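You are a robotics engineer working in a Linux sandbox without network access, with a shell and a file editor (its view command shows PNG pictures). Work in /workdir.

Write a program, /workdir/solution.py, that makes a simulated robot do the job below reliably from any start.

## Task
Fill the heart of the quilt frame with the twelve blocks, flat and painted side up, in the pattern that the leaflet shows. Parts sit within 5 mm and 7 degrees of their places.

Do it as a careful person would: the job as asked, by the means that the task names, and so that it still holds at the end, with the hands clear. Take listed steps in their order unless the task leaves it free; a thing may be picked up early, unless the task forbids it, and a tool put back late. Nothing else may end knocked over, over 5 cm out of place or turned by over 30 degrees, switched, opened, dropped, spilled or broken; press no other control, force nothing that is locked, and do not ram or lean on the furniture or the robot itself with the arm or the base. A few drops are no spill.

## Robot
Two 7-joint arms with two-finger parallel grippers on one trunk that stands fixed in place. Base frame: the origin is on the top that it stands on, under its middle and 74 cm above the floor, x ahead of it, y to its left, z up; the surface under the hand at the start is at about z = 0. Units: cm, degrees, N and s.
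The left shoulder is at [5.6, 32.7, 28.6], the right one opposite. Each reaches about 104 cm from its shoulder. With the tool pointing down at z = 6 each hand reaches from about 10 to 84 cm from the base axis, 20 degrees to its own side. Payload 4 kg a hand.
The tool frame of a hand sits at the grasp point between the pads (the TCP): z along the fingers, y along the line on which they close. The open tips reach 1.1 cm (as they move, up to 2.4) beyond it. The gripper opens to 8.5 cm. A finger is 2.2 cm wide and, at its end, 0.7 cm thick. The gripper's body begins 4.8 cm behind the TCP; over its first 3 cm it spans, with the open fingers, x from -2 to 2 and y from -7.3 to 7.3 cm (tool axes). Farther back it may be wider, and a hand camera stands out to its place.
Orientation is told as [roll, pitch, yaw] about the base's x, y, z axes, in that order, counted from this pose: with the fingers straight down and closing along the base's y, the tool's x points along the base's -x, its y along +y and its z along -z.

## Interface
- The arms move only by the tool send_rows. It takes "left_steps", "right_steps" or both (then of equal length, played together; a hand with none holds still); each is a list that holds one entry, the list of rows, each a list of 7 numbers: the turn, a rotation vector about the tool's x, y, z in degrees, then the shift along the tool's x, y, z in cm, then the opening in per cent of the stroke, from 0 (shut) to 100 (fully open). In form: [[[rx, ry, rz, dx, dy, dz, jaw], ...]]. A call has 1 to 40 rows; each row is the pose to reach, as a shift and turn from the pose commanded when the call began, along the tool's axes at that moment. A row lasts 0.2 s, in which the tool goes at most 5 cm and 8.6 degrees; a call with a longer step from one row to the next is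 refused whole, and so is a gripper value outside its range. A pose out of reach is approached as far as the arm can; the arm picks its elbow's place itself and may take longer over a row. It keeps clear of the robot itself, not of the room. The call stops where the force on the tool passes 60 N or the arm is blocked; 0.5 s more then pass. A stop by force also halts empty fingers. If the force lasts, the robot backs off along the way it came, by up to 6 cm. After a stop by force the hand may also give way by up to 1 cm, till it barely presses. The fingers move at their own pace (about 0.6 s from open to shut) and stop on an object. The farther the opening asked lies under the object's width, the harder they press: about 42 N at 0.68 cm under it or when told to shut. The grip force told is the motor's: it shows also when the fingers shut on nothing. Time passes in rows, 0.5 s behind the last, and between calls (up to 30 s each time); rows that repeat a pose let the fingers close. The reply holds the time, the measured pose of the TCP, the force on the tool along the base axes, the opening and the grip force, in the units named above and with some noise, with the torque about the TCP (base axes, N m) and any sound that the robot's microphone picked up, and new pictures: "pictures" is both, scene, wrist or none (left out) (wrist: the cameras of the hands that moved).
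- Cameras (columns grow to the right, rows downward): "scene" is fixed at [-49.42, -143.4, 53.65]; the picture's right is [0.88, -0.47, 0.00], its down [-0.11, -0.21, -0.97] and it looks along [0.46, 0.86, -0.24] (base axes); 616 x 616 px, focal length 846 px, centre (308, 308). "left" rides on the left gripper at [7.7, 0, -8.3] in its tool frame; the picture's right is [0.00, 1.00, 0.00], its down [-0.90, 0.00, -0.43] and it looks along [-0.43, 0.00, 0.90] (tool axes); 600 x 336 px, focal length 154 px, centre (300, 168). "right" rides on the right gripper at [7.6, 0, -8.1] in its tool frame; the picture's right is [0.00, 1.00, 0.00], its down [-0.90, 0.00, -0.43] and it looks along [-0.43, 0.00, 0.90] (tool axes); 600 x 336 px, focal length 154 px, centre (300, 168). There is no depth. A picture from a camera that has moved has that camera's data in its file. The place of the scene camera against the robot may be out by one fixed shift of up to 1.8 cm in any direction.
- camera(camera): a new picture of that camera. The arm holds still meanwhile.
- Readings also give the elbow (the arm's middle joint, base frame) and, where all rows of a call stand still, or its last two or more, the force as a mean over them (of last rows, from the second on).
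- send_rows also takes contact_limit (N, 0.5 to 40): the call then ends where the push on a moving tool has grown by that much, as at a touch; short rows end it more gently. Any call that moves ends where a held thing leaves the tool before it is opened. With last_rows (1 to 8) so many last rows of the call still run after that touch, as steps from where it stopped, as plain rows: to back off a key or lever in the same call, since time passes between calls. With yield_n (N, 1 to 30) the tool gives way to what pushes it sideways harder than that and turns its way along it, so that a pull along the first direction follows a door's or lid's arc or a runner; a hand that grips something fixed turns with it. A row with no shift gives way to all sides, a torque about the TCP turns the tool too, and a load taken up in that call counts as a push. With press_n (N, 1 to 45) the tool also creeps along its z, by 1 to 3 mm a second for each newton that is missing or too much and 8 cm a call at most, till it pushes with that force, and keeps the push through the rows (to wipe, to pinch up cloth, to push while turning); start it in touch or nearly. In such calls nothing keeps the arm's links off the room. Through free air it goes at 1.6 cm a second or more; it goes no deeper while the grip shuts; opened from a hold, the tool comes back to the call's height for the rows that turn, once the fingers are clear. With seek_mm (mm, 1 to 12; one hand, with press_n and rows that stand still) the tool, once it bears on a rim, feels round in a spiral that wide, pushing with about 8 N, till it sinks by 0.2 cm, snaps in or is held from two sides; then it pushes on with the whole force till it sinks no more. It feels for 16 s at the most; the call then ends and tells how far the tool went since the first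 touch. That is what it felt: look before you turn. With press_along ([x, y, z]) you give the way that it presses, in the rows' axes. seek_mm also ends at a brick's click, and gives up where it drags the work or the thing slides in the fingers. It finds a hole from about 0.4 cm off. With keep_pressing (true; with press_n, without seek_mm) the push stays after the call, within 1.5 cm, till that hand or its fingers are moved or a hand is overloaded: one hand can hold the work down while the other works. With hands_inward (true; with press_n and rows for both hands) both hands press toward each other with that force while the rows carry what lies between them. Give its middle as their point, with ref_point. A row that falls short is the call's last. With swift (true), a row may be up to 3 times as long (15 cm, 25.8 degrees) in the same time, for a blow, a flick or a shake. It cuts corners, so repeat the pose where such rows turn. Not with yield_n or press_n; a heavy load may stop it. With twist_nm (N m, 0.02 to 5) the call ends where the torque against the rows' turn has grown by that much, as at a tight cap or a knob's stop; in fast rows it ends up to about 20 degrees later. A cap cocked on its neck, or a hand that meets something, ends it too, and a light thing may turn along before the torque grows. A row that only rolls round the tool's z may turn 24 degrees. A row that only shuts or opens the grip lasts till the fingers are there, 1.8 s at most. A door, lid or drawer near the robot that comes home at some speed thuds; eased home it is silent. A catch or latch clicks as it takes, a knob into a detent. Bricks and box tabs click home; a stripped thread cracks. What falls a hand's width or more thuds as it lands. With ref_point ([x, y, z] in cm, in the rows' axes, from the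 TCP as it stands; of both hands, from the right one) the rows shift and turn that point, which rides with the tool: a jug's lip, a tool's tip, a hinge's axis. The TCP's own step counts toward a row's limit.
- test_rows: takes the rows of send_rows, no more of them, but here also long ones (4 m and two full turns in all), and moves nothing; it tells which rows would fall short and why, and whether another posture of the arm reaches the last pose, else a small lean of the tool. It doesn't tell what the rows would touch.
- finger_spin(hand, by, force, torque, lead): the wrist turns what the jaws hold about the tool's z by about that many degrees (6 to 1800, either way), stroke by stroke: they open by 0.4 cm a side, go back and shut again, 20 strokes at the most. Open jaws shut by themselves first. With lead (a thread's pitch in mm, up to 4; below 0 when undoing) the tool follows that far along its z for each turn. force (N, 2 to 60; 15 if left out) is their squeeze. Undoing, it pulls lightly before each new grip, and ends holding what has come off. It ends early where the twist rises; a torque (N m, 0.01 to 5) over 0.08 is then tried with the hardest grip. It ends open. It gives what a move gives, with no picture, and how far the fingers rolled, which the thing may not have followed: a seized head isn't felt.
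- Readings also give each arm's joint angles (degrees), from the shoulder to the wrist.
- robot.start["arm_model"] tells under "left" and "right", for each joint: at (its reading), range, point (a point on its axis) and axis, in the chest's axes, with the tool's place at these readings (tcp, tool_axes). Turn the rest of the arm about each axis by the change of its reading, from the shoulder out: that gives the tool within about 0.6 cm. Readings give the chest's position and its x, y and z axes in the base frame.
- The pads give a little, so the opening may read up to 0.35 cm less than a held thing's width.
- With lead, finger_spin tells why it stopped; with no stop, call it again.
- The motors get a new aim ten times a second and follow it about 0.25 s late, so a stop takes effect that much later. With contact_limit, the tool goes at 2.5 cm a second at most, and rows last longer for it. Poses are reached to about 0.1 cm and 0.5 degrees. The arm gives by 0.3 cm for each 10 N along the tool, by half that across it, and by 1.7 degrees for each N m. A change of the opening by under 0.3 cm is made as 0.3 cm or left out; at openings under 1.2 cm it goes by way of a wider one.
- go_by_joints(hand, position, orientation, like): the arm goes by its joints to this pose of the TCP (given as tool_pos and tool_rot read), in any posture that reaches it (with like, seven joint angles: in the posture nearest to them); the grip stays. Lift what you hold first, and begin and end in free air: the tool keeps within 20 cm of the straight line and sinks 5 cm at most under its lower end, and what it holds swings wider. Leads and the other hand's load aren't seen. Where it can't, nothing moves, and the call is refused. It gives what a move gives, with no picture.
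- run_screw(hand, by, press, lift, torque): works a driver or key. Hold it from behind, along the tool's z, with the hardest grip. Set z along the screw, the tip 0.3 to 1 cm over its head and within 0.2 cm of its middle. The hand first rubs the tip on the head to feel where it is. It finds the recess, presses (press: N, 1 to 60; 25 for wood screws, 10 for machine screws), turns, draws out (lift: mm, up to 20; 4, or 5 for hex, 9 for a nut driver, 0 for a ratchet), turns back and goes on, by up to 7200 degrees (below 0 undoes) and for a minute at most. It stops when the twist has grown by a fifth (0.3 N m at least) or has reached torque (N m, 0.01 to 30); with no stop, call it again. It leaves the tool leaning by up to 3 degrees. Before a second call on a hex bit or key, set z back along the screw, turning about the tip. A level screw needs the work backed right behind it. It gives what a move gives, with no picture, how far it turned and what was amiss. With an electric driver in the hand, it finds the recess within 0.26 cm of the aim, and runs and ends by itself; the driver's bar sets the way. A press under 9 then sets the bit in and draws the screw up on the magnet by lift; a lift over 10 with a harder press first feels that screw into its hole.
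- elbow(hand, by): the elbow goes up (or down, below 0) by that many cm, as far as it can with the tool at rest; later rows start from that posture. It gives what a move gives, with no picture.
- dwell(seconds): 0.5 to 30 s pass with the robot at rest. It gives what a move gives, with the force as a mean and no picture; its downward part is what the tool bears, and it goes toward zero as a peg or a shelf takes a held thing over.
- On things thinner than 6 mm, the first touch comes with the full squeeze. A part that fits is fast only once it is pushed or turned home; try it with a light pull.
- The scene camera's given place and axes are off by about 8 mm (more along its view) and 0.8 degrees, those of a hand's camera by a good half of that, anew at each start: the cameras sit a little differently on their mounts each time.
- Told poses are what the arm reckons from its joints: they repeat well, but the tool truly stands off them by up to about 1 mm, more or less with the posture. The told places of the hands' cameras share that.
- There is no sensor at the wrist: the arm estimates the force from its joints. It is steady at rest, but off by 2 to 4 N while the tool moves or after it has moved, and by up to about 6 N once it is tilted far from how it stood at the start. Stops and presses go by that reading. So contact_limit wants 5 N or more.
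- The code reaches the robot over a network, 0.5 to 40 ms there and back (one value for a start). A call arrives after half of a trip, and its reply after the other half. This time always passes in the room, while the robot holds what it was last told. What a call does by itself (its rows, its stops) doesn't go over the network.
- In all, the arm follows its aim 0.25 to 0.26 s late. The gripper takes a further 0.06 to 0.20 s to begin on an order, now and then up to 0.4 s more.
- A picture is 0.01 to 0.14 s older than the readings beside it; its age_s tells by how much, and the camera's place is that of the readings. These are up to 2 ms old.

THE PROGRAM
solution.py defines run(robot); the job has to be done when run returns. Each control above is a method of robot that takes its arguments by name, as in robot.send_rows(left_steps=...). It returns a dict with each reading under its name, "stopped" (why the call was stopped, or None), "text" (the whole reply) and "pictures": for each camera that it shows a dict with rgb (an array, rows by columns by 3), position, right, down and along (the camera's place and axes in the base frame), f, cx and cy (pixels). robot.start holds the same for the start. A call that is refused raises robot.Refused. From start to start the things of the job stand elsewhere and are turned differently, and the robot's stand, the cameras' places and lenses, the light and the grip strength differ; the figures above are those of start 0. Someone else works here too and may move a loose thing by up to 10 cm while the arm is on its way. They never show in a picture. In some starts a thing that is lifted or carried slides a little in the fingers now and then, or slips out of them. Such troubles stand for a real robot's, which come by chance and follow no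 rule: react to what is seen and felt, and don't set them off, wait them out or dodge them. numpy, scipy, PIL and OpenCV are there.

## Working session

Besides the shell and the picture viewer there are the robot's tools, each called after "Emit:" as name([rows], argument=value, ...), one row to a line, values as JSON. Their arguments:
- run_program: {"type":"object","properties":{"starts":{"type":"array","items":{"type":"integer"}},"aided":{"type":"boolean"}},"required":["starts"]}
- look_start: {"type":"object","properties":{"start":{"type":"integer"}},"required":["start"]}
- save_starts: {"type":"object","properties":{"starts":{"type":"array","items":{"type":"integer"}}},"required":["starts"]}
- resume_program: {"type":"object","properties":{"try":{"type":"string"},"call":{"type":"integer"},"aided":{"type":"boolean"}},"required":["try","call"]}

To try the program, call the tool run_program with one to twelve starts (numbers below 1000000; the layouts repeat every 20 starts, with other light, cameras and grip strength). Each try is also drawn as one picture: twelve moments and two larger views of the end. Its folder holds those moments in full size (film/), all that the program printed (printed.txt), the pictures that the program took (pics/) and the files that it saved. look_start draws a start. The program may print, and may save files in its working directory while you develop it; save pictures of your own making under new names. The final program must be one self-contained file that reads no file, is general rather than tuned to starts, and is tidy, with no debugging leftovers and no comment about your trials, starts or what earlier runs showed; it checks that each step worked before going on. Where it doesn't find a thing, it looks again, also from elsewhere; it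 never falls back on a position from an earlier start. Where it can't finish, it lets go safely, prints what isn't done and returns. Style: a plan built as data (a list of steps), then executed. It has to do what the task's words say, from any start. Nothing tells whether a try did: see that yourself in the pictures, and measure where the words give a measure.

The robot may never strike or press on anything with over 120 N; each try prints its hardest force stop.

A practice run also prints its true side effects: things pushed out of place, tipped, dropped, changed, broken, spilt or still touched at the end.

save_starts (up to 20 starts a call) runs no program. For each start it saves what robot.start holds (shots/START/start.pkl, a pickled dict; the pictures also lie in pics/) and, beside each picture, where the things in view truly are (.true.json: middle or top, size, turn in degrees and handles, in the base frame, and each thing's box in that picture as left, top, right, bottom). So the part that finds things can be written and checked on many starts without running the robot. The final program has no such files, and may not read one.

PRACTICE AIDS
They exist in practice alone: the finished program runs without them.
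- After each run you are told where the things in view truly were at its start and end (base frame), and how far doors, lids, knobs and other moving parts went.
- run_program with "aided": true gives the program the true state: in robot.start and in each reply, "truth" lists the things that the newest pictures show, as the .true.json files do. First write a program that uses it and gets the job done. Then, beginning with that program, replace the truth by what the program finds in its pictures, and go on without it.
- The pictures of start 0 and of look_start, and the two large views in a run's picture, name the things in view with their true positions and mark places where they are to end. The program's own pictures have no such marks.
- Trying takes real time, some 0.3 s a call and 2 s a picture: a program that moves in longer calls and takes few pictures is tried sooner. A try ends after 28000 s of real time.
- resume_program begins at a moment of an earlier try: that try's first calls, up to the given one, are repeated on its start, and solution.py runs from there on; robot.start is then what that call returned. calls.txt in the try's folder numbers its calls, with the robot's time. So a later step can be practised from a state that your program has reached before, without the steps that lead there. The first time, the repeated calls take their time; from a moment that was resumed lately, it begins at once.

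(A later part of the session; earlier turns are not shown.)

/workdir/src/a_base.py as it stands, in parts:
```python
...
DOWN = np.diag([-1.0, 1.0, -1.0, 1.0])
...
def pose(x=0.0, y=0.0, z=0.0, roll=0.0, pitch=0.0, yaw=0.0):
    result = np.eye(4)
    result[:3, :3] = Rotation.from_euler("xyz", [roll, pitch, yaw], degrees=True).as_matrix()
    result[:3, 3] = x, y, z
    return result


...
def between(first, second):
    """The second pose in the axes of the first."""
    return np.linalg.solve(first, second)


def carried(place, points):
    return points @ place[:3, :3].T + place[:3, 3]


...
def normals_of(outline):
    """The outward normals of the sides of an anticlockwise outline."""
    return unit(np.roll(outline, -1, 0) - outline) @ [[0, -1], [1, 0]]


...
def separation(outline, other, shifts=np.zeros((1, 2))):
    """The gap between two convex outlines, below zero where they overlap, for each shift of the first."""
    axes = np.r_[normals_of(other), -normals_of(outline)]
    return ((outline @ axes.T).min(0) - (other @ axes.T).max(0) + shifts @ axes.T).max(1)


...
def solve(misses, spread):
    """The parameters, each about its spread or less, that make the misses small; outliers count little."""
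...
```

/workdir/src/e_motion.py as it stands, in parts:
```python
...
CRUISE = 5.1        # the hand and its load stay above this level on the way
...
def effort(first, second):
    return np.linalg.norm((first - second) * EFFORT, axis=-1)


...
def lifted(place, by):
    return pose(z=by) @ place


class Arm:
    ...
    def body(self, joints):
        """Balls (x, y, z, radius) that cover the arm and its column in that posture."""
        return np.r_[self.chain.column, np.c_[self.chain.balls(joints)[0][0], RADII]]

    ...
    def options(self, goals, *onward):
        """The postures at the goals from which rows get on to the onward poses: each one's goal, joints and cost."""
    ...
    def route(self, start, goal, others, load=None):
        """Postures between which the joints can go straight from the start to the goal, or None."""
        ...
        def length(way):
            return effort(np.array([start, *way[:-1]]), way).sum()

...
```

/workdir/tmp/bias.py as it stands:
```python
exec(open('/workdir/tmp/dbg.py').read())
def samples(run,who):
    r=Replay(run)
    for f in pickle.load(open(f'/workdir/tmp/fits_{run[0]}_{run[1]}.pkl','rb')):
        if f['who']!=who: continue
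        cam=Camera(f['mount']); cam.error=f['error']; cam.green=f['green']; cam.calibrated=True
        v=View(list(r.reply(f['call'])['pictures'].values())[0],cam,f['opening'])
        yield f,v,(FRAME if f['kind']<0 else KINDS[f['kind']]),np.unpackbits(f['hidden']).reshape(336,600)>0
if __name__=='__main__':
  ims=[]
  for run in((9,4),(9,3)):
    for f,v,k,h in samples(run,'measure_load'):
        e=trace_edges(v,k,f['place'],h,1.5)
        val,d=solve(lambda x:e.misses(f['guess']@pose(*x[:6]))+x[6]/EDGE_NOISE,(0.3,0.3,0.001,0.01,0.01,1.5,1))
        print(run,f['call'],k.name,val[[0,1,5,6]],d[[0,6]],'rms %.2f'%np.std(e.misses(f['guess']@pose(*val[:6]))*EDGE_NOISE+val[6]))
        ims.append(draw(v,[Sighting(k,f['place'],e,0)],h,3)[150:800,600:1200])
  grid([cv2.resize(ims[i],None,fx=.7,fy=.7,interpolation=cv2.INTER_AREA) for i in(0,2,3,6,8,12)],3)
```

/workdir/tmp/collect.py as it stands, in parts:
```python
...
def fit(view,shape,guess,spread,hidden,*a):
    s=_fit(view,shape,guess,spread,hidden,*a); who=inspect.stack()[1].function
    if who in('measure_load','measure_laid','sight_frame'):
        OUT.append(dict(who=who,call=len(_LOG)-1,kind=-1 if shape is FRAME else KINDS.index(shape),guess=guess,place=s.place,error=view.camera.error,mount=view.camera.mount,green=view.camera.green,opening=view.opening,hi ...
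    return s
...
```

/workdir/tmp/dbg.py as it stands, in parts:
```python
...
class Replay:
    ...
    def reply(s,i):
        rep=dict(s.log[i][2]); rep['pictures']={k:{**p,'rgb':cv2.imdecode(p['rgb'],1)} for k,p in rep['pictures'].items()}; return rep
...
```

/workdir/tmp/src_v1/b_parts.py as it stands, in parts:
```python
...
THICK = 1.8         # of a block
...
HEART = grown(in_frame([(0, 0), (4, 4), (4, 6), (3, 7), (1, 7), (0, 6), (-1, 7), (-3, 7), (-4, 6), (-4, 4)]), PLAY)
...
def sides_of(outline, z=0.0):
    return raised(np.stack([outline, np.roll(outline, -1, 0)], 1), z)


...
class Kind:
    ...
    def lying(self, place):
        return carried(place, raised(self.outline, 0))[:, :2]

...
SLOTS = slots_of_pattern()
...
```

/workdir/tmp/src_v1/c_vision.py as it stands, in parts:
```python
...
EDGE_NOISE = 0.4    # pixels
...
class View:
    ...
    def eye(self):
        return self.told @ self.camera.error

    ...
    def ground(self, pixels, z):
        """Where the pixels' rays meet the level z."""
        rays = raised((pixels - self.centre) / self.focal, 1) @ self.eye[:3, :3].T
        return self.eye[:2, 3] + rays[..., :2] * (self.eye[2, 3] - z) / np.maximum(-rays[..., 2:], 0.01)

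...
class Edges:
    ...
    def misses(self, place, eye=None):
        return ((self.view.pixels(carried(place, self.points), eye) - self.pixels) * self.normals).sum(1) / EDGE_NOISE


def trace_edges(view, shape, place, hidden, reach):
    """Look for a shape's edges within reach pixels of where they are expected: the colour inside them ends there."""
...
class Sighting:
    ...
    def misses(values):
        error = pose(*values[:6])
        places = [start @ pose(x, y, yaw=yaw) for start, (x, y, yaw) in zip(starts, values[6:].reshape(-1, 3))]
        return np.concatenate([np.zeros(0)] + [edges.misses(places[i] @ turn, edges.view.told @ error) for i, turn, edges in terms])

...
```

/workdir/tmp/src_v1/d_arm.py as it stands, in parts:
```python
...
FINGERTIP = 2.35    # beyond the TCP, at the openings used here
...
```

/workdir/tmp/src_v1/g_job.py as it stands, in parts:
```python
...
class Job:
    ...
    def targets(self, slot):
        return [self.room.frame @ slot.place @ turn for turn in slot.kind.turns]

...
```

View /workdir/tmp/a.png

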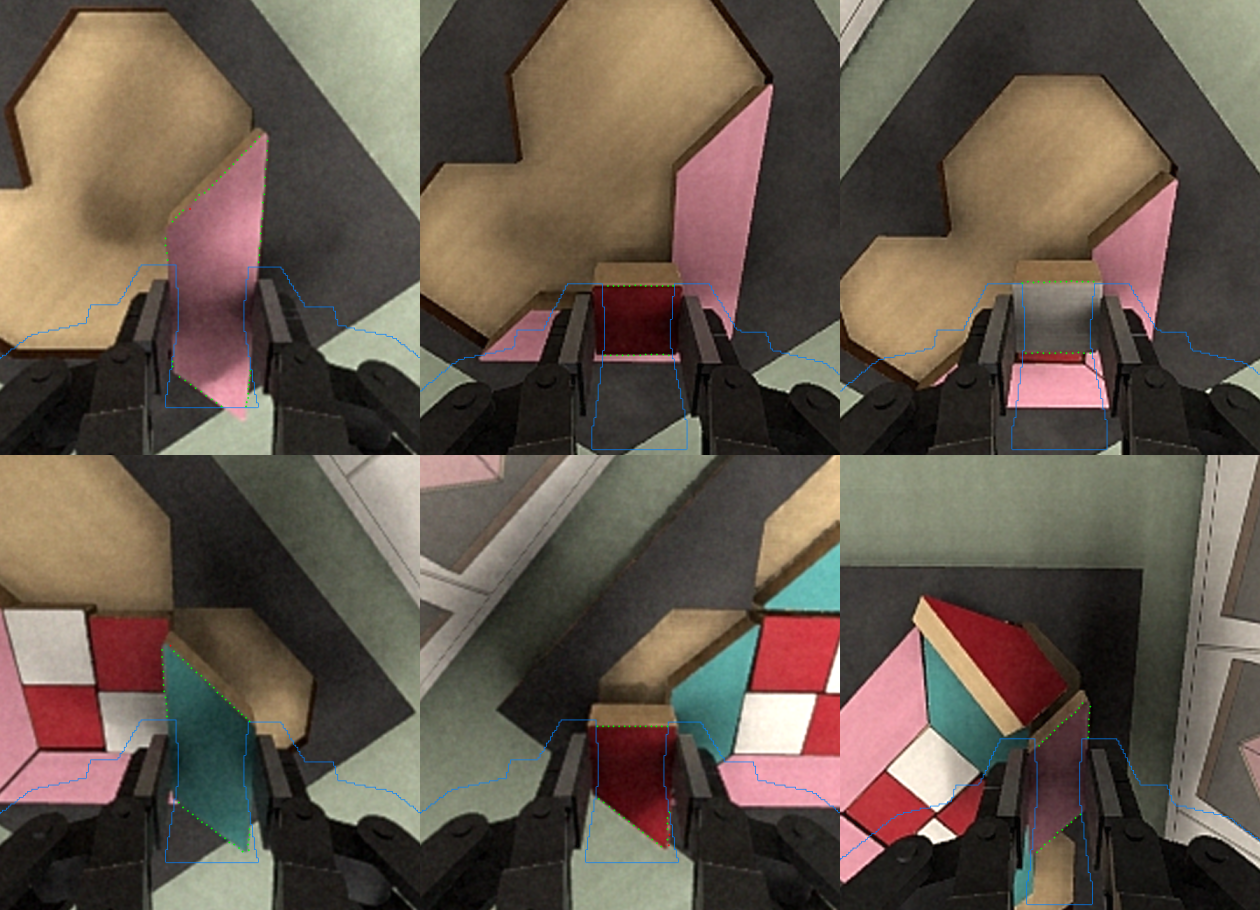

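```bash
cd /workdir && cat > tmp/bias2.py <<'E'
exec(open('/workdir/tmp/bias.py').read().replace("if __name__=='__main__':","if 0:"))
S=[(run,)+x for run in((9,4),(9,3)) for x in samples(run,'measure_load') if x[0]['call'] not in(196,202,208)]
L=[(run,)+x for run in((9,4),(9,3)) for x in samples(run,'measure_laid')]
for g in (1,1.6,2.2,3):
    out=[]
    for run,f,v,k,h in S:
        if not hasattr(v,'raw'): v.raw=v.rgb.copy()
        v.rgb=128*(v.raw/128)**g
        e=trace_edges(v,k,f['place'],h,1.5)
        val,d=solve(lambda x:e.misses(f['guess']@pose(*x[:6]))+x[6]/EDGE_NOISE,(0.3,0.3,0.001,0.01,0.01,1.5,1))
        out.append((val[0],val[6],np.std(e.misses(f['guess']@pose(*val[:6]))*EDGE_NOISE+val[6]),len(e.points)))
    out=np.array(out); print(g,'x',out[:,0],'\n  delta',out[:,1],'\n  rms %.3f n %d'%(out[:,2].mean(),out[:,3].sum()))
    D={}
    for run,f,v,k,h in L:
        if not hasattr(v,'raw'): v.raw=v.rgb.copy()
        v.rgb=128*(v.raw/128)**g
        e=trace_edges(v,k,f['place'],h,1.5)
        val,d=solve(lambda x:e.misses(f['place']@pose(*x[:6]))+x[6]/EDGE_NOISE,(0.3,0.3,0.001,0.01,0.01,1.5,1))
        if d[6]<0.1: D.setdefault(k.colour,[]).append((val[6],np.std(e.misses(f['place']@pose(*val[:6]))*EDGE_NOISE+val[6])))
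    print('  laid',{c:(np.median(x,0).round(2).tolist(),np.std(x,0)[0].round(2).item()) for c,x in D.items()})
E
python3 tmp/bias2.py
```

```text
1 x [-0.2   0.08 -0.    0.13  0.02  0.02 -0.22  0.04 -0.11  0.02 -0.12  0.25  0.   -0.    0.06 -0.06  0.11  0.02] 
  delta [ 0.41  0.36 -0.02  0.32 -0.2   0.    0.28  0.12 -0.22  0.07  0.31  0.33 -0.39  0.2  -0.35  0.22  0.19  0.28] 
  rms 0.222 n 741
  laid {'pink': ([0.17, 0.27], 0.11), 'red': ([0.53, 0.31], 0.28), 'white': ([0.06, 0.1], 0.07), 'teal': ([0.21, 0.48], 0.17)}
1.6 x [-0.2   0.08 -0.    0.13  0.02  0.03 -0.22  0.02 -0.14  0.02 -0.12  0.25  0.   -0.    0.06 -0.06  0.1   0.02] 
  delta [ 0.35  0.33 -0.03  0.32 -0.17  0.06  0.28  0.13  0.12  0.06  0.27  0.29 -0.29  0.11 -0.21  0.23  0.15  0.27] 
  rms 0.246 n 742
  laid {'pink': ([0.11, 0.28], 0.11), 'red': ([0.58, 0.3], 0.26), 'white': ([0.03, 0.12], 0.06), 'teal': ([0.15, 0.53], 0.21)}
2.2 x [-0.2   0.08 -0.    0.13  0.02  0.03 -0.22  0.02 -0.14  0.02 -0.12  0.24  0.   -0.    0.06 -0.06  0.1   0.01] 
  delta [ 0.3   0.29 -0.03  0.39 -0.15  0.09  0.27  0.12  0.17  0.05  0.23  0.24 -0.24  0.07 -0.08  0.22  0.14  0.26] 
  rms 0.245 n 733
  laid {'pink': ([0.08, 0.25], 0.12), 'red': ([0.54, 0.32], 0.26), 'white': ([-0.0, 0.13], 0.06), 'teal': ([0.1, 0.58], 0.27)}
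3 x [-0.2   0.07 -0.    0.12  0.02  0.04 -0.22  0.02 -0.14  0.03 -0.13  0.24  0.   -0.    0.05 -0.07  0.1   0.01] 
  delta [ 0.23  0.25 -0.04  0.52 -0.13  0.12  0.27  0.12  0.18  0.03  0.19  0.2  -0.18 -0.05 -0.01  0.22  0.11  0.24] 
  rms 0.256 n 725
  laid {'pink': ([0.03, 0.26], 0.14), 'red': ([0.41, 0.39], 0.29), 'white': ([-0.02, 0.15], 0.07), 'teal': ([0.04, 0.62], 0.3)}
```

```bash
cd /workdir && cat > tmp/bias3.py <<'E'
exec(open('/workdir/tmp/bias.py').read().replace("if __name__=='__main__':","if 0:"))
for run in((9,4),(9,3)):
  r=Replay(run)
  for f,v,k,h in samples(run,'measure_load'):
    if f['call'] in(196,202,208): continue
    e=trace_edges(v,k,f['place'],h,1.5)
    val,d=solve(lambda x:e.misses(f['guess']@pose(*x[:6]))+x[6]/EDGE_NOISE,(0.3,0.3,0.001,0.01,0.01,1.5,1))
    p=f['guess']@pose(*val[:6])
    sides=sides_of(k.outline); m=e.misses(f['guess'])*EDGE_NOISE
    which=np.argmin([abs((e.points[:,:2]-s[0,:2])@n) for s,n in zip(sides,normals_of(k.outline))],0)
    print(run,f['call'],list(r.reply(f['call'])['pictures'])[0][0],k.name[:10],'guess',between(v.tool,f['guess'])[:3,3],'seen',between(v.tool,p)[:3,3],[( (between(v.tool,f['guess'])[:2,:2]@normals_of(k.outline)[i]).round(1).tolist(),round(-np.median(m[which==i]).item(),1)) for i in np.unique(which)])
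E
python3 tmp/bias3.py
```

```text
(9, 4) 22 l pink long  guess [-0.03 -0.01  1.83] seen [-0.23  0.03  1.83] [([-0.0, 1.0], 1.0), ([0.7, -0.7], -2.4), ([0.0, -1.0], -0.0), ([-0.7, -0.7], 1.4)]
(9, 4) 42 l pink long  guess [-0.03  0.01  1.88] seen [-0.11  0.02  1.88] [([0.0, -1.0], 0.6), ([-0.7, 0.7], 1.2), ([-0.0, 1.0], 0.2), ([0.7, 0.7], -0.7)]
(9, 4) 62 r red square guess [ 0.03 -0.05  1.82] seen [ 0.02 -0.05  1.82] [([1.0, -0.0], -0.2), ([-1.0, 0.0], 0.1)]
(9, 4) 81 r white squa guess [-0.01 -0.02  1.86] seen [ 0.12 -0.03  1.86] [([1.0, 0.0], 1.8), ([-1.0, -0.0], -0.8)]
(9, 4) 102 l white squa guess [0.04 0.02 1.73] seen [0.03 0.02 1.73] [([-1.0, 0.0], -0.0), ([1.0, -0.0], -0.4)]
(9, 4) 122 r red square guess [ 0.57 -0.04  1.95] seen [ 0.55 -0.04  1.96] [([0.9, -0.0], -0.2), ([-0.9, 0.0], 0.1)]
(9, 4) 142 l teal wide  guess [-0.01 -0.05  1.75] seen [-0.23  0.01  1.75] [([-0.7, -0.7], 1.2), ([-0.0, 1.0], 1.1), ([0.7, 0.7], -1.4), ([0.0, -1.0], -0.1)]
(9, 4) 162 l teal wide  guess [-0.09  0.03  1.78] seen [-0.13  0.03  1.78] [([0.7, -0.7], -0.4), ([-0.0, -1.0], 0.2), ([-0.7, 0.7], 0.3), ([0.0, 1.0], 0.3)]
(9, 4) 190 l red short  guess [-0.   -0.01  1.82] seen [-0.12  0.01  1.82] [([1.0, 0.0], -1.5), ([-0.7, -0.7], 0.4), ([-0.0, 1.0], 0.1)]
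(9, 4) 232 r pink slim  guess [-0.39 -0.02  1.95] seen [-0.37 -0.01  1.96] [([-0.7, 0.7], 0.0), ([0.0, 1.0], -0.0), ([0.7, -0.7], 0.3)]
(9, 3) 26 r pink long  guess [-0.03 -0.01  1.79] seen [-0.15  0.01  1.79] [([0.0, 1.0], 1.0), ([0.7, -0.7], -1.6), ([-0.0, -1.0], -0.3), ([-0.7, -0.7], 1.1)]
(9, 3) 46 r pink long  guess [ 0.13 -0.06  1.81] seen [-0.12 -0.01  1.81] [([-0.0, -1.0], -0.5), ([-0.7, 0.7], 2.1), ([0.0, 1.0], 1.0), ([0.7, 0.7], -1.7)]
(9, 3) 65 r red square guess [ 0.04 -0.06  1.84] seen [-0.1  -0.06  1.84] [([1.0, -0.0], -2.1), ([-1.0, 0.0], 0.9)]
(9, 3) 84 r white squa guess [-0.02  0.01  1.87] seen [-0.11  0.01  1.87] [([1.0, -0.0], -1.1), ([-1.0, 0.0], 1.1)]
(9, 3) 131 l red square guess [0.02 0.01 1.77] seen [0.08 0.   1.77] [([-1.0, 0.0], -0.8), ([1.0, -0.0], 0.3)]
(9, 3) 150 l teal wide  guess [ 0.   -0.01  1.77] seen [0.06 0.   1.77] [([0.7, 0.7], 0.9), ([-0.0, -1.0], 0.1), ([-0.7, -0.7], -0.2), ([0.0, 1.0], 0.3)]
(9, 3) 170 l teal wide  guess [-0.43 -0.06  1.93] seen [-0.32  0.02  1.94] [([-0.7, 0.7], -0.3), ([0.0, 1.0], 1.6), ([0.7, -0.7], 0.3), ([-0.0, -1.0], 0.1)]
(9, 3) 211 l pink slim  guess [ 0.35 -0.03  1.87] seen [ 0.33 -0.02  1.87] [([0.0, 1.0], 0.5), ([0.7, -0.7], -0.1), ([-0.7, 0.7], 0.4)]
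```

```bash
cd /workdir && cat > src/f_grips.py <<'E'


# ---------------------------------------------------------------- how to take a block and where to let it go

BITE = 0.55         # the fingers take only the top of a block, so that they stay above its neighbours in the frame
SPARE = 1.4         # the fingers open this much wider than a block
TILTS = {0: 0, 10: 20, -10: 28, 20: 50, -20: 85, 30: 120, -30: 220, 42: 260}     # the hand's lean and its cost
LAYING_TILTS = (0, 10, -10, 20, -20, 30)


def lowest(kind, place):
    return carried(place, kind.corners)[:, 2].min()


def slope(place):
    """The angle between a pose's z axis and the vertical."""
    return np.degrees(np.arccos(np.clip(place[2, 2], -1, 1)))


@dataclass(eq=False)
class Grip:
    kind: Kind
    place: np.ndarray       # of the tool, in the block's axes
    width: float
    cost: float

    def low(self, block):
        return block @ self.place

    def high(self, block):
        return lifted(block @ self.place, max(CRUISE + 0.6 - lowest(self.kind, block), 3))

    def fits(self, block, ground):
        """Whether the open fingers stay above the ground, which tells the level of the things at any points."""
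        across = self.width / 2 + np.linspace(0.1, SPARE / 2 + 0.9, 5)
        tips = carried(self.low(block), np.array(list(itertools.product(
            np.linspace(-1.1, 1.1, 6), np.r_[across, -across], (FINGERTIP, FINGERTIP - 1.5)))))
        return (tips[:, 2] > ground(tips) + 0.05).all()


def grips_of(kind, tilts=TILTS):
    """The ways to take a flat block across its width, with the hand leaning along its length."""
    grips = []
    shifts = (0, -2, 2) if np.sort(abs(kind.outline[:, 0]))[0] > 3.2 else (0,)
    for yaw, shift, tilt in itertools.product(range(0, 360, 90 if len(kind.turns) == 4 else 180), shifts, tilts):
        side = 1 if tilt >= 0 else -1
        lowest_corner = pose(yaw=yaw) @ pose(shift + side * 1.1 * np.exp(-abs(tilt) / 20), 0, -BITE, pitch=tilt)
        grips.append(Grip(kind, lowest_corner @ pose(-side * 1.1, 0, FINGERTIP) @ DOWN, kind.width, TILTS[tilt] + 15 * abs(shift)))
    return grips


def any_grips_of(kind, block):
    """The ways to take a block by any two opposite faces, however it lies."""
    pairs = [(np.eye(4), kind.width), (pose(roll=90), THICK)] + [(pose(yaw=90), kind.width)] * (len(kind.turns) == 4)
    grips = []
    for (axes, width), pitch, yaw, depth in itertools.product(pairs, range(0, 360, 15), (0, 180), (1.3, 0.9, 0.5)):
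        towards = pose(z=-THICK / 2) @ axes @ pose(pitch=pitch) @ pose(yaw=yaw)
        surface = (1 / abs(towards[:3, 2] / [abs(kind.outline[:, 0]).min(), kind.width / 2, THICK / 2]).max())
        place = towards @ pose(z=surface - depth + FINGERTIP) @ DOWN
        lean = slope(block @ place @ DOWN)
        if lean < 70 and surface < 2.4:
            grips.append(Grip(kind, place, width, 0.03 * lean ** 2 + 60 * abs(depth - 0.95)))
    return grips


def attitudes_of(kind, block):
    """The ways to stand a block on the table that leave it nearer to flat than it lies, each with a cost."""
    leans = [pose()] + [pose(**{axis: side * lean}) for axis in ("roll", "pitch") for side in (1, -1) for lean in (25, 45, 60, 75, 90)]
    leans = [lean for lean in leans if slope(lean) < max(slope(block) - 35, 1)]
    return [(lifted(lean, -lowest(kind, lean)), 0.12 * slope(lean) ** 2) for lean in leans]


@dataclass(eq=False)
class Move:
    """One arm takes a block with one grip, from a posture over it to a posture over the target."""
    arm: Arm
    grip: Grip
    target: np.ndarray
    over_source: np.ndarray
    over_target: np.ndarray
    cost: float

    def has_way(self):
        arm, load = self.arm, (self.grip.kind, np.linalg.inv(self.grip.place))
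        others = arm.other.body(arm.other.home)
        return arm.route(arm.joints, self.over_source, others) and arm.route(self.over_source, self.over_target, others, load)


def moves_of(arms, grips, source, targets, extra_costs=None):
    """The ways to bring a block from the source to one of the targets with one of the grips, the easiest first."""
    moves = []
    for arm in arms:
        taken, over_source, source_cost = arm.options([g.high(source) for g in grips], [g.low(source) for g in grips])
        source_cost = source_cost + 0.15 * effort(over_source, arm.joints)
        pairs = [(i, j) for i in np.unique(taken) for j, target in enumerate(targets) if slope(grips[i].low(target) @ DOWN) < 65]
        left, over_target, target_cost = arm.options([grips[i].high(targets[j]) for i, j in pairs], [grips[i].low(targets[j]) for i, j in pairs])
        for pair in np.unique(left):
            i, j = pairs[pair]
            firsts, lasts = over_source[taken == i], over_target[left == pair]
            costs = source_cost[taken == i, None] + target_cost[left == pair] + 0.5 * effort(firsts[:, None], lasts)
            a, b = np.unravel_index(np.argmin(costs), costs.shape)
            cost = costs[a, b] + grips[i].cost + (extra_costs[j] if extra_costs else 0)
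            moves.append(Move(arm, grips[i], targets[j], firsts[a], lasts[b], cost))
    return sorted(moves, key=lambda move: move.cost)


def way_in(slot, laid, eagerness):
    """Two places in the frame: where a block sinks clear of the laid blocks, and where it then sinks clear of the rim.

    The laid blocks stand higher than the rim, so between the two the block can push them aside. With more eagerness
    it keeps farther from both.
    """
    shifts = np.stack(np.meshgrid(*[np.linspace(-0.9, 0.9, 91)] * 2), -1).reshape(-1, 2)
    off, outline = np.linalg.norm(shifts, axis=1), slot.kind.lying(slot.place)
    to_blocks, to_rim = (np.min([separation(outline, other, shifts) for other in others] + [np.ones(len(shifts))], 0)
                         for others in (laid, sides_of(HEART)[..., :2]))
    first = np.minimum(to_blocks, 0.45 * eagerness) - 0.2 * off
    second = np.minimum(to_rim, 0.25 * eagerness) - 0.25 * off + 0.15 * np.minimum(to_blocks, 0.05)
    return [pose(*shifts[np.argmax(score)]) @ slot.place for score in (first, second)]
E
cat > tmp/t4.py <<'E'
exec(open('/workdir/tmp/dbg.py').read())
laid=[]
for sl in SLOTS:
    for e in (1,1.3):
        A,B=way_in(sl,laid,e)
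        g=lambda p,os:min([separation(sl.kind.lying(p),o)[0] for o in os]+[1])
        print(sl.name,e,'A',(A-sl.place)[:2,3],'%.2f'%g(A,laid),'B',(B-sl.place)[:2,3],'rim %.2f blocks %.2f'%(g(B,sides_of(HEART)[...,:2]),g(B,laid)))
    laid.append(sl.kind.lying(sl.place))
E
python3 tmp/t4.py
```

```text
right pink long wedge 1 A [0. 0.] 1.00 B [-0.06  0.12] rim 0.25 blocks 1.00
right pink long wedge 1.3 A [0. 0.] 1.00 B [-0.12  0.3 ] rim 0.32 blocks 1.00
left pink long wedge 1 A [-0.34  0.  ] 0.46 B [0.06 0.12] rim 0.25 blocks 0.06
left pink long wedge 1.3 A [-0.48  0.  ] 0.60 B [0.12 0.3 ] rim 0.32 blocks 0.00
middle red square 1 A [0.   0.48] 0.46 B [0. 0.] rim 1.00 blocks 0.12
middle red square 1.3 A [0.   0.66] 0.59 B [0. 0.] rim 1.00 blocks 0.12
right white square 1 A [0.   0.48] 0.46 B [0. 0.] rim 1.00 blocks 0.12
right white square 1.3 A [0.   0.66] 0.59 B [0. 0.] rim 1.00 blocks 0.12
left white square 1 A [0.   0.48] 0.46 B [0. 0.] rim 1.00 blocks 0.12
left white square 1.3 A [0.   0.66] 0.59 B [0. 0.] rim 1.00 blocks 0.12
middle red square 1 A [0.   0.48] 0.46 B [-0.08 -0.1 ] rim 0.25 blocks -0.01
middle red square 1.3 A [0.   0.66] 0.59 B [-0.14 -0.16] rim 0.33 blocks -0.09
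right teal wide slant 1 A [0.14 0.34] 0.46 B [-0.06 -0.06] rim 0.20 blocks 0.04
right teal wide slant 1.3 A [0.18 0.48] 0.59 B [-0.06 -0.06] rim 0.20 blocks 0.04
left teal wide slant 1 A [-0.14  0.34] 0.46 B [ 0.06 -0.06] rim 0.20 blocks 0.04
left teal wide slant 1.3 A [-0.18  0.48] 0.59 B [ 0.06 -0.06] rim 0.20 blocks 0.04
right red short wedge 1 A [0.24 0.24] 0.46 B [-0.16 -0.1 ] rim 0.24 blocks -0.06
right red short wedge 1.3 A [0.34 0.32] 0.59 B [-0.16 -0.1 ] rim 0.24 blocks -0.06
left red short wedge 1 A [-0.24  0.24] 0.46 B [ 0.16 -0.1 ] rim 0.24 blocks -0.06
left red short wedge 1.3 A [-0.34  0.32] 0.59 B [ 0.16 -0.1 ] rim 0.24 blocks -0.06
right pink slim slant 1 A [-0.14  0.34] 0.46 B [ 0.06 -0.14] rim 0.26 blocks -0.02
right pink slim slant 1.3 A [-0.18  0.48] 0.59 B [ 0.06 -0.22] rim 0.32 blocks -0.10
left pink slim slant 1 A [0.06 0.42] 0.46 B [-0.06 -0.14] rim 0.26 blocks -0.02
left pink slim slant 1.3 A [0.06 0.6 ] 0.59 B [-0.06 -0.22] rim 0.32 blocks -0.10
```

```bash
cd /workdir && ls -la src tmp | head -100 && cat build.sh && wc -l src/*
```

```text
src:
total 96
drwxr-xr-x 2 agent agent  4096 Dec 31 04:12 .
drwxr-xr-x 8 agent agent  4096 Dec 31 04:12 ..
-rw-r--r-- 1 agent agent  3119 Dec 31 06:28 a_base.py
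-rw-r--r-- 1 agent agent  3857 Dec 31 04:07 b_parts.py
-rw-r--r-- 1 agent agent 15871 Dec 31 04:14 c_vision.py
-rw-r--r-- 1 agent agent  6368 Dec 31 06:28 d_arm.py
-rw-r--r-- 1 agent agent 13042 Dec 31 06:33 e_motion.py
-rw-r--r-- 1 agent agent  6055 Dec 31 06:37 f_grips.py
-rw-r--r-- 1 agent agent 23590 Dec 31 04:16 g_job.py
-rw-r--r-- 1 agent agent  3112 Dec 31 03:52 kin.py
-rw-r--r-- 1 agent agent  1564 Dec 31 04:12 z_dev.py

tmp:
total 21528
drwxr-xr-x 3 agent agent    4096 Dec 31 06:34 .
drwxr-xr-x 8 agent agent    4096 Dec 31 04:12 ..
-rw-r--r-- 1 agent agent 1585907 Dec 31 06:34 a.png
-rw-r--r-- 1 agent agent 2122061 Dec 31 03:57 b.png
-rw-r--r-- 1 agent agent    1191 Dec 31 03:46 ba.pkl
-rw-r--r-- 1 agent agent    3878 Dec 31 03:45 ba.py
-rw-r--r-- 1 agent agent    1061 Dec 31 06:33 bias.py
-rw-r--r-- 1 agent agent    1316 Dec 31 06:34 bias2.py
-rw-r--r-- 1 agent agent     864 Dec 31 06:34 bias3.py
-rw-r--r-- 1 agent agent    1104 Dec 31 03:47 blk.py
-rw-r--r-- 1 agent agent    1850 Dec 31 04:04 col.py
-rw-r--r-- 1 agent agent     884 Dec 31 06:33 collect.py
-rw-r--r-- 1 agent agent    1935 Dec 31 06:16 dbg.py
-rw-r--r-- 1 agent agent    1064 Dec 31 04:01 exp.py
-rw-r--r-- 1 agent agent    1619 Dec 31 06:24 exp_drag.py
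-rw-r--r-- 1 agent agent    1539 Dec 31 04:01 exp_head.py
-rw-r--r-- 1 agent agent    1901 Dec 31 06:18 exp_slip.py
-rw-r--r-- 1 agent agent 1537485 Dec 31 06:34 fits_9_3.pkl
-rw-r--r-- 1 agent agent 2049213 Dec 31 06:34 fits_9_4.pkl
-rw-r--r-- 1 agent agent     570 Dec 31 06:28 home.py
-rw-r--r-- 1 agent agent     900 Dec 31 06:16 hyst.py
-rw-r--r-- 1 agent agent    1940 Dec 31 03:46 kin.py
-rw-r--r-- 1 agent agent     638 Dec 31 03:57 lay.py
-rw-r--r-- 1 agent agent 3684863 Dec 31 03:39 m0.png
-rw-r--r-- 1 agent agent 3616963 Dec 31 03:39 m1.png
-rw-r--r-- 1 agent agent 3645895 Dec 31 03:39 m2.png
-rw-r--r-- 1 agent agent 3658649 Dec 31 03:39 m3.png
-rw-r--r-- 1 agent agent     980 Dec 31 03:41 r1.py
-rw-r--r-- 1 agent agent    1125 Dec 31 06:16 ref.py
-rw-r--r-- 1 agent agent    1386 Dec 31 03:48 room.py
-rw-r--r-- 1 agent agent    1838 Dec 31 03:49 room2.py
drwxr-xr-x 2 agent agent    4096 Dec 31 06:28 src_v1
-rw-r--r-- 1 agent agent    1367 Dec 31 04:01 t1.py
-rw-r--r-- 1 agent agent    1350 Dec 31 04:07 t2.py
-rw-r--r-- 1 agent agent    1693 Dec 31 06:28 t3.py
-rw-r--r-- 1 agent agent     390 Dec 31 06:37 t4.py
-rw-r--r-- 1 agent agent    1428 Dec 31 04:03 tri.py
#!/bin/bash
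# dev build: with tracing; "final": without
cd /workdir
if [ "$1" = final ]; then cat src/[a-h]_*.py | grep -v '^ *trace(' > solution.py
else cat src/[a-h]_*.py src/z_dev.py > solution.py; fi
python3 -c "import ast;ast.parse(open('solution.py').read())"
   96 src/a_base.py
  108 src/b_parts.py
  312 src/c_vision.py
  104 src/d_arm.py
  248 src/e_motion.py
  119 src/f_grips.py
  445 src/g_job.py
   56 src/kin.py
   31 src/z_dev.py
 1519 total
```

```bash
cd /workdir && cat src/a_base.py src/b_parts.py
```

```text
import itertools
from dataclasses import dataclass

import cv2
import numpy as np
from scipy.ndimage import map_coordinates
from scipy.spatial.distance import cdist
from scipy.spatial.transform import Rotation

# ---------------------------------------------------------------- geometry (cm, degrees, 4 x 4 poses)

DOWN = np.diag([-1.0, 1.0, -1.0, 1.0])


class Trouble(Exception):
    """A step did not work; the message says what was seen or felt."""


class NoWay(Trouble):
    """An arm can't get there; nothing was touched."""


class Slipped(Trouble):
    """A block has left an arm's fingers."""

    def __init__(self, arm):
        self.arm, self.kind = arm, arm.load[0]
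        super().__init__(f"the {self.kind.name} block has left the fingers")
        arm.load = None


def unit(vectors):
    return vectors / np.linalg.norm(vectors, axis=-1, keepdims=True)


def pose(x=0.0, y=0.0, z=0.0, roll=0.0, pitch=0.0, yaw=0.0):
    result = np.eye(4)
    result[:3, :3] = Rotation.from_euler("xyz", [roll, pitch, yaw], degrees=True).as_matrix()
    result[:3, 3] = x, y, z
    return result


def numbers(place):
    """The inverse of pose: x, y, z, roll, pitch, yaw."""
    return np.r_[place[:3, 3], Rotation.from_matrix(place[:3, :3]).as_euler("xyz", degrees=True)]


def between(first, second):
    """The second pose in the axes of the first."""
    return np.linalg.solve(first, second)


def carried(place, points):
    return points @ place[:3, :3].T + place[:3, 3]


def raised(points, z):
    return np.concatenate([points, np.full((*np.shape(points)[:-1], 1), z)], -1)


def normals_of(outline):
    """The outward normals of the sides of an anticlockwise outline."""
    return unit(np.roll(outline, -1, 0) - outline) @ [[0, -1], [1, 0]]


def grown(outline, by):
    normals = normals_of(outline)
    before = np.roll(normals, 1, 0)
    return outline + by * (normals + before) / (1 + (normals * before).sum(1, keepdims=True))


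def separation(outline, other, shifts=np.zeros((1, 2))):
    """The gap between two convex outlines, below zero where they overlap, for each shift of the first."""
    axes = np.r_[normals_of(other), -normals_of(outline)]
    return ((outline @ axes.T).min(0) - (other @ axes.T).max(0) + shifts @ axes.T).max(1)


def rectangle(half_x, half_y):
    return np.array([(-1, -1), (1, -1), (1, 1), (-1, 1)]) * [half_x, half_y]


def prism(outline, low, high):
    return np.r_[raised(outline, low), raised(outline, high)]


def solve(misses, spread):
    """The parameters, each about its spread or less, that make the misses small; outliers count little."""
    spread = np.array(spread, float)
    values = np.zeros(len(spread))
    for tolerance in (30, 8, 3, 1.5, 1, 1):
        miss = misses(values)
        rates = np.stack([(misses(values + step) - miss) * 1e4 for step in np.eye(len(values)) * 1e-4], 1)
        weighted = rates.T / (1 + (miss / tolerance) ** 2)
        firmness = weighted @ rates + np.diag(spread ** -2)
        values -= np.linalg.solve(firmness, weighted @ miss + values / spread ** 2)
    return values, np.sqrt(np.diag(np.linalg.inv(firmness)))


# ---------------------------------------------------------------- the blocks, the frame and the leaflet's pattern

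GRID = 2.4          # the pattern's unit
PLAY = 0.06         # blocks are this much smaller than the pattern at each side, the recess is as much larger
THICK = 1.8         # of a block
RIM, FLOOR = 3.5, 2.65
# The leaflet's steps, as corners on the grid from the heart's tip; a piece off the middle line has a mirror image.
LEAFLET_STEPS = [
    ("pink", "long wedge", [(0, 0), (4, 4), (2, 4), (0, 2)]),
    ("red", "square", [(0, 2), (1, 3), (0, 4), (-1, 3)]),
    ("white", "square", [(0, 4), (1, 3), (2, 4), (1, 5)]),
    ("red", "square", [(0, 4), (1, 5), (0, 6), (-1, 5)]),
    ("teal", "wide slant", [(2, 4), (4, 4), (2, 6), (0, 6)]),
    ("red", "short wedge", [(4, 4), (4, 6), (3, 7), (2, 6)]),
    ("pink", "slim slant", [(0, 6), (2, 6), (3, 7), (1, 7)]),
]


def in_frame(corners):
    return (np.array(corners, float) - [0, 3.5]) * GRID


HEART = grown(in_frame([(0, 0), (4, 4), (4, 6), (3, 7), (1, 7), (0, 6), (-1, 7), (-3, 7), (-4, 6), (-4, 4)]), PLAY)
BORDER = rectangle(12, 11)


def sides_of(outline, z=0.0):
    return raised(np.stack([outline, np.roll(outline, -1, 0)], 1), z)


def turned_to(outline, eye):
    """Which sides of the outline have the eye on their outer side."""
    return ((eye[:2] - outline) * normals_of(outline)).sum(1) > 0


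@dataclass(eq=False)
class Kind:
    """A kind of block. Its origin is on the painted face, midway between the two long sides, which run along x."""
    name: str
    colour: str
    outline: np.ndarray

    @property
    def width(self):
        return np.ptp(self.outline[:, 1])

    @property
    def turns(self):
        """The turns that leave it looking the same."""
        return [turn for turn in (pose(yaw=yaw) for yaw in (0, 90, 180, 270)) if self.has(self.lying(turn))]

    @property
    def corners(self):
        return prism(self.outline, -THICK, 0)

    def has(self, outline):
        return cdist(outline, self.outline).min(1).max() < 0.01

    def lying(self, place):
        return carried(place, raised(self.outline, 0))[:, :2]

    def edges(self, eye):
        return sides_of(self.outline)


class FrameShape:
    """The frame. Its origin is under its middle, and the heart's tip points along -y."""
    corners = prism(BORDER, 0, RIM)
    turns = [np.eye(4)]

    @staticmethod
    def edges(eye):
        """Its clear edges: the border against the table, and the bare floor against the wall or the rim."""
        heart = sides_of(HEART, RIM)
        heart[~turned_to(HEART, eye), :, 2] = FLOOR
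        return np.r_[sides_of(BORDER, RIM)[~turned_to(BORDER, eye)], heart]


@dataclass(eq=False)
class Slot:
    name: str
    kind: Kind
    place: np.ndarray       # in the frame


def slots_of_pattern():
    slots = []
    for colour, name, corners in LEAFLET_STEPS:
        right = in_frame(corners)
        halves = {"middle": right} if right[:, 0].min() < 0 else {"right": right, "left": right[::-1] * [-1, 1]}
        for half, outline in halves.items():
            sides = np.roll(outline, -1, 0) - outline
            along = sides[np.argmax(np.linalg.norm(sides, axis=1))]
            turn = pose(yaw=np.degrees(np.arctan2(along[1], along[0])))
            outline = outline @ turn[:2, :2]
            middle = np.array([np.median(outline[:, 0]), outline[:, 1].mean()])
            outline = grown(outline - middle, -PLAY)
            known = [slot.kind for slot in slots if slot.kind.colour == colour and slot.kind.has(outline)]
            kind = known[0] if known else Kind(f"{colour} {name}", colour, outline)
            slots.append(Slot(f"{half} {colour} {name}", kind, turn @ pose(*middle, FLOOR + THICK)))
    return slots


SLOTS = slots_of_pattern()
KINDS = list(dict.fromkeys(slot.kind for slot in SLOTS))
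FRAME = FrameShape()
```

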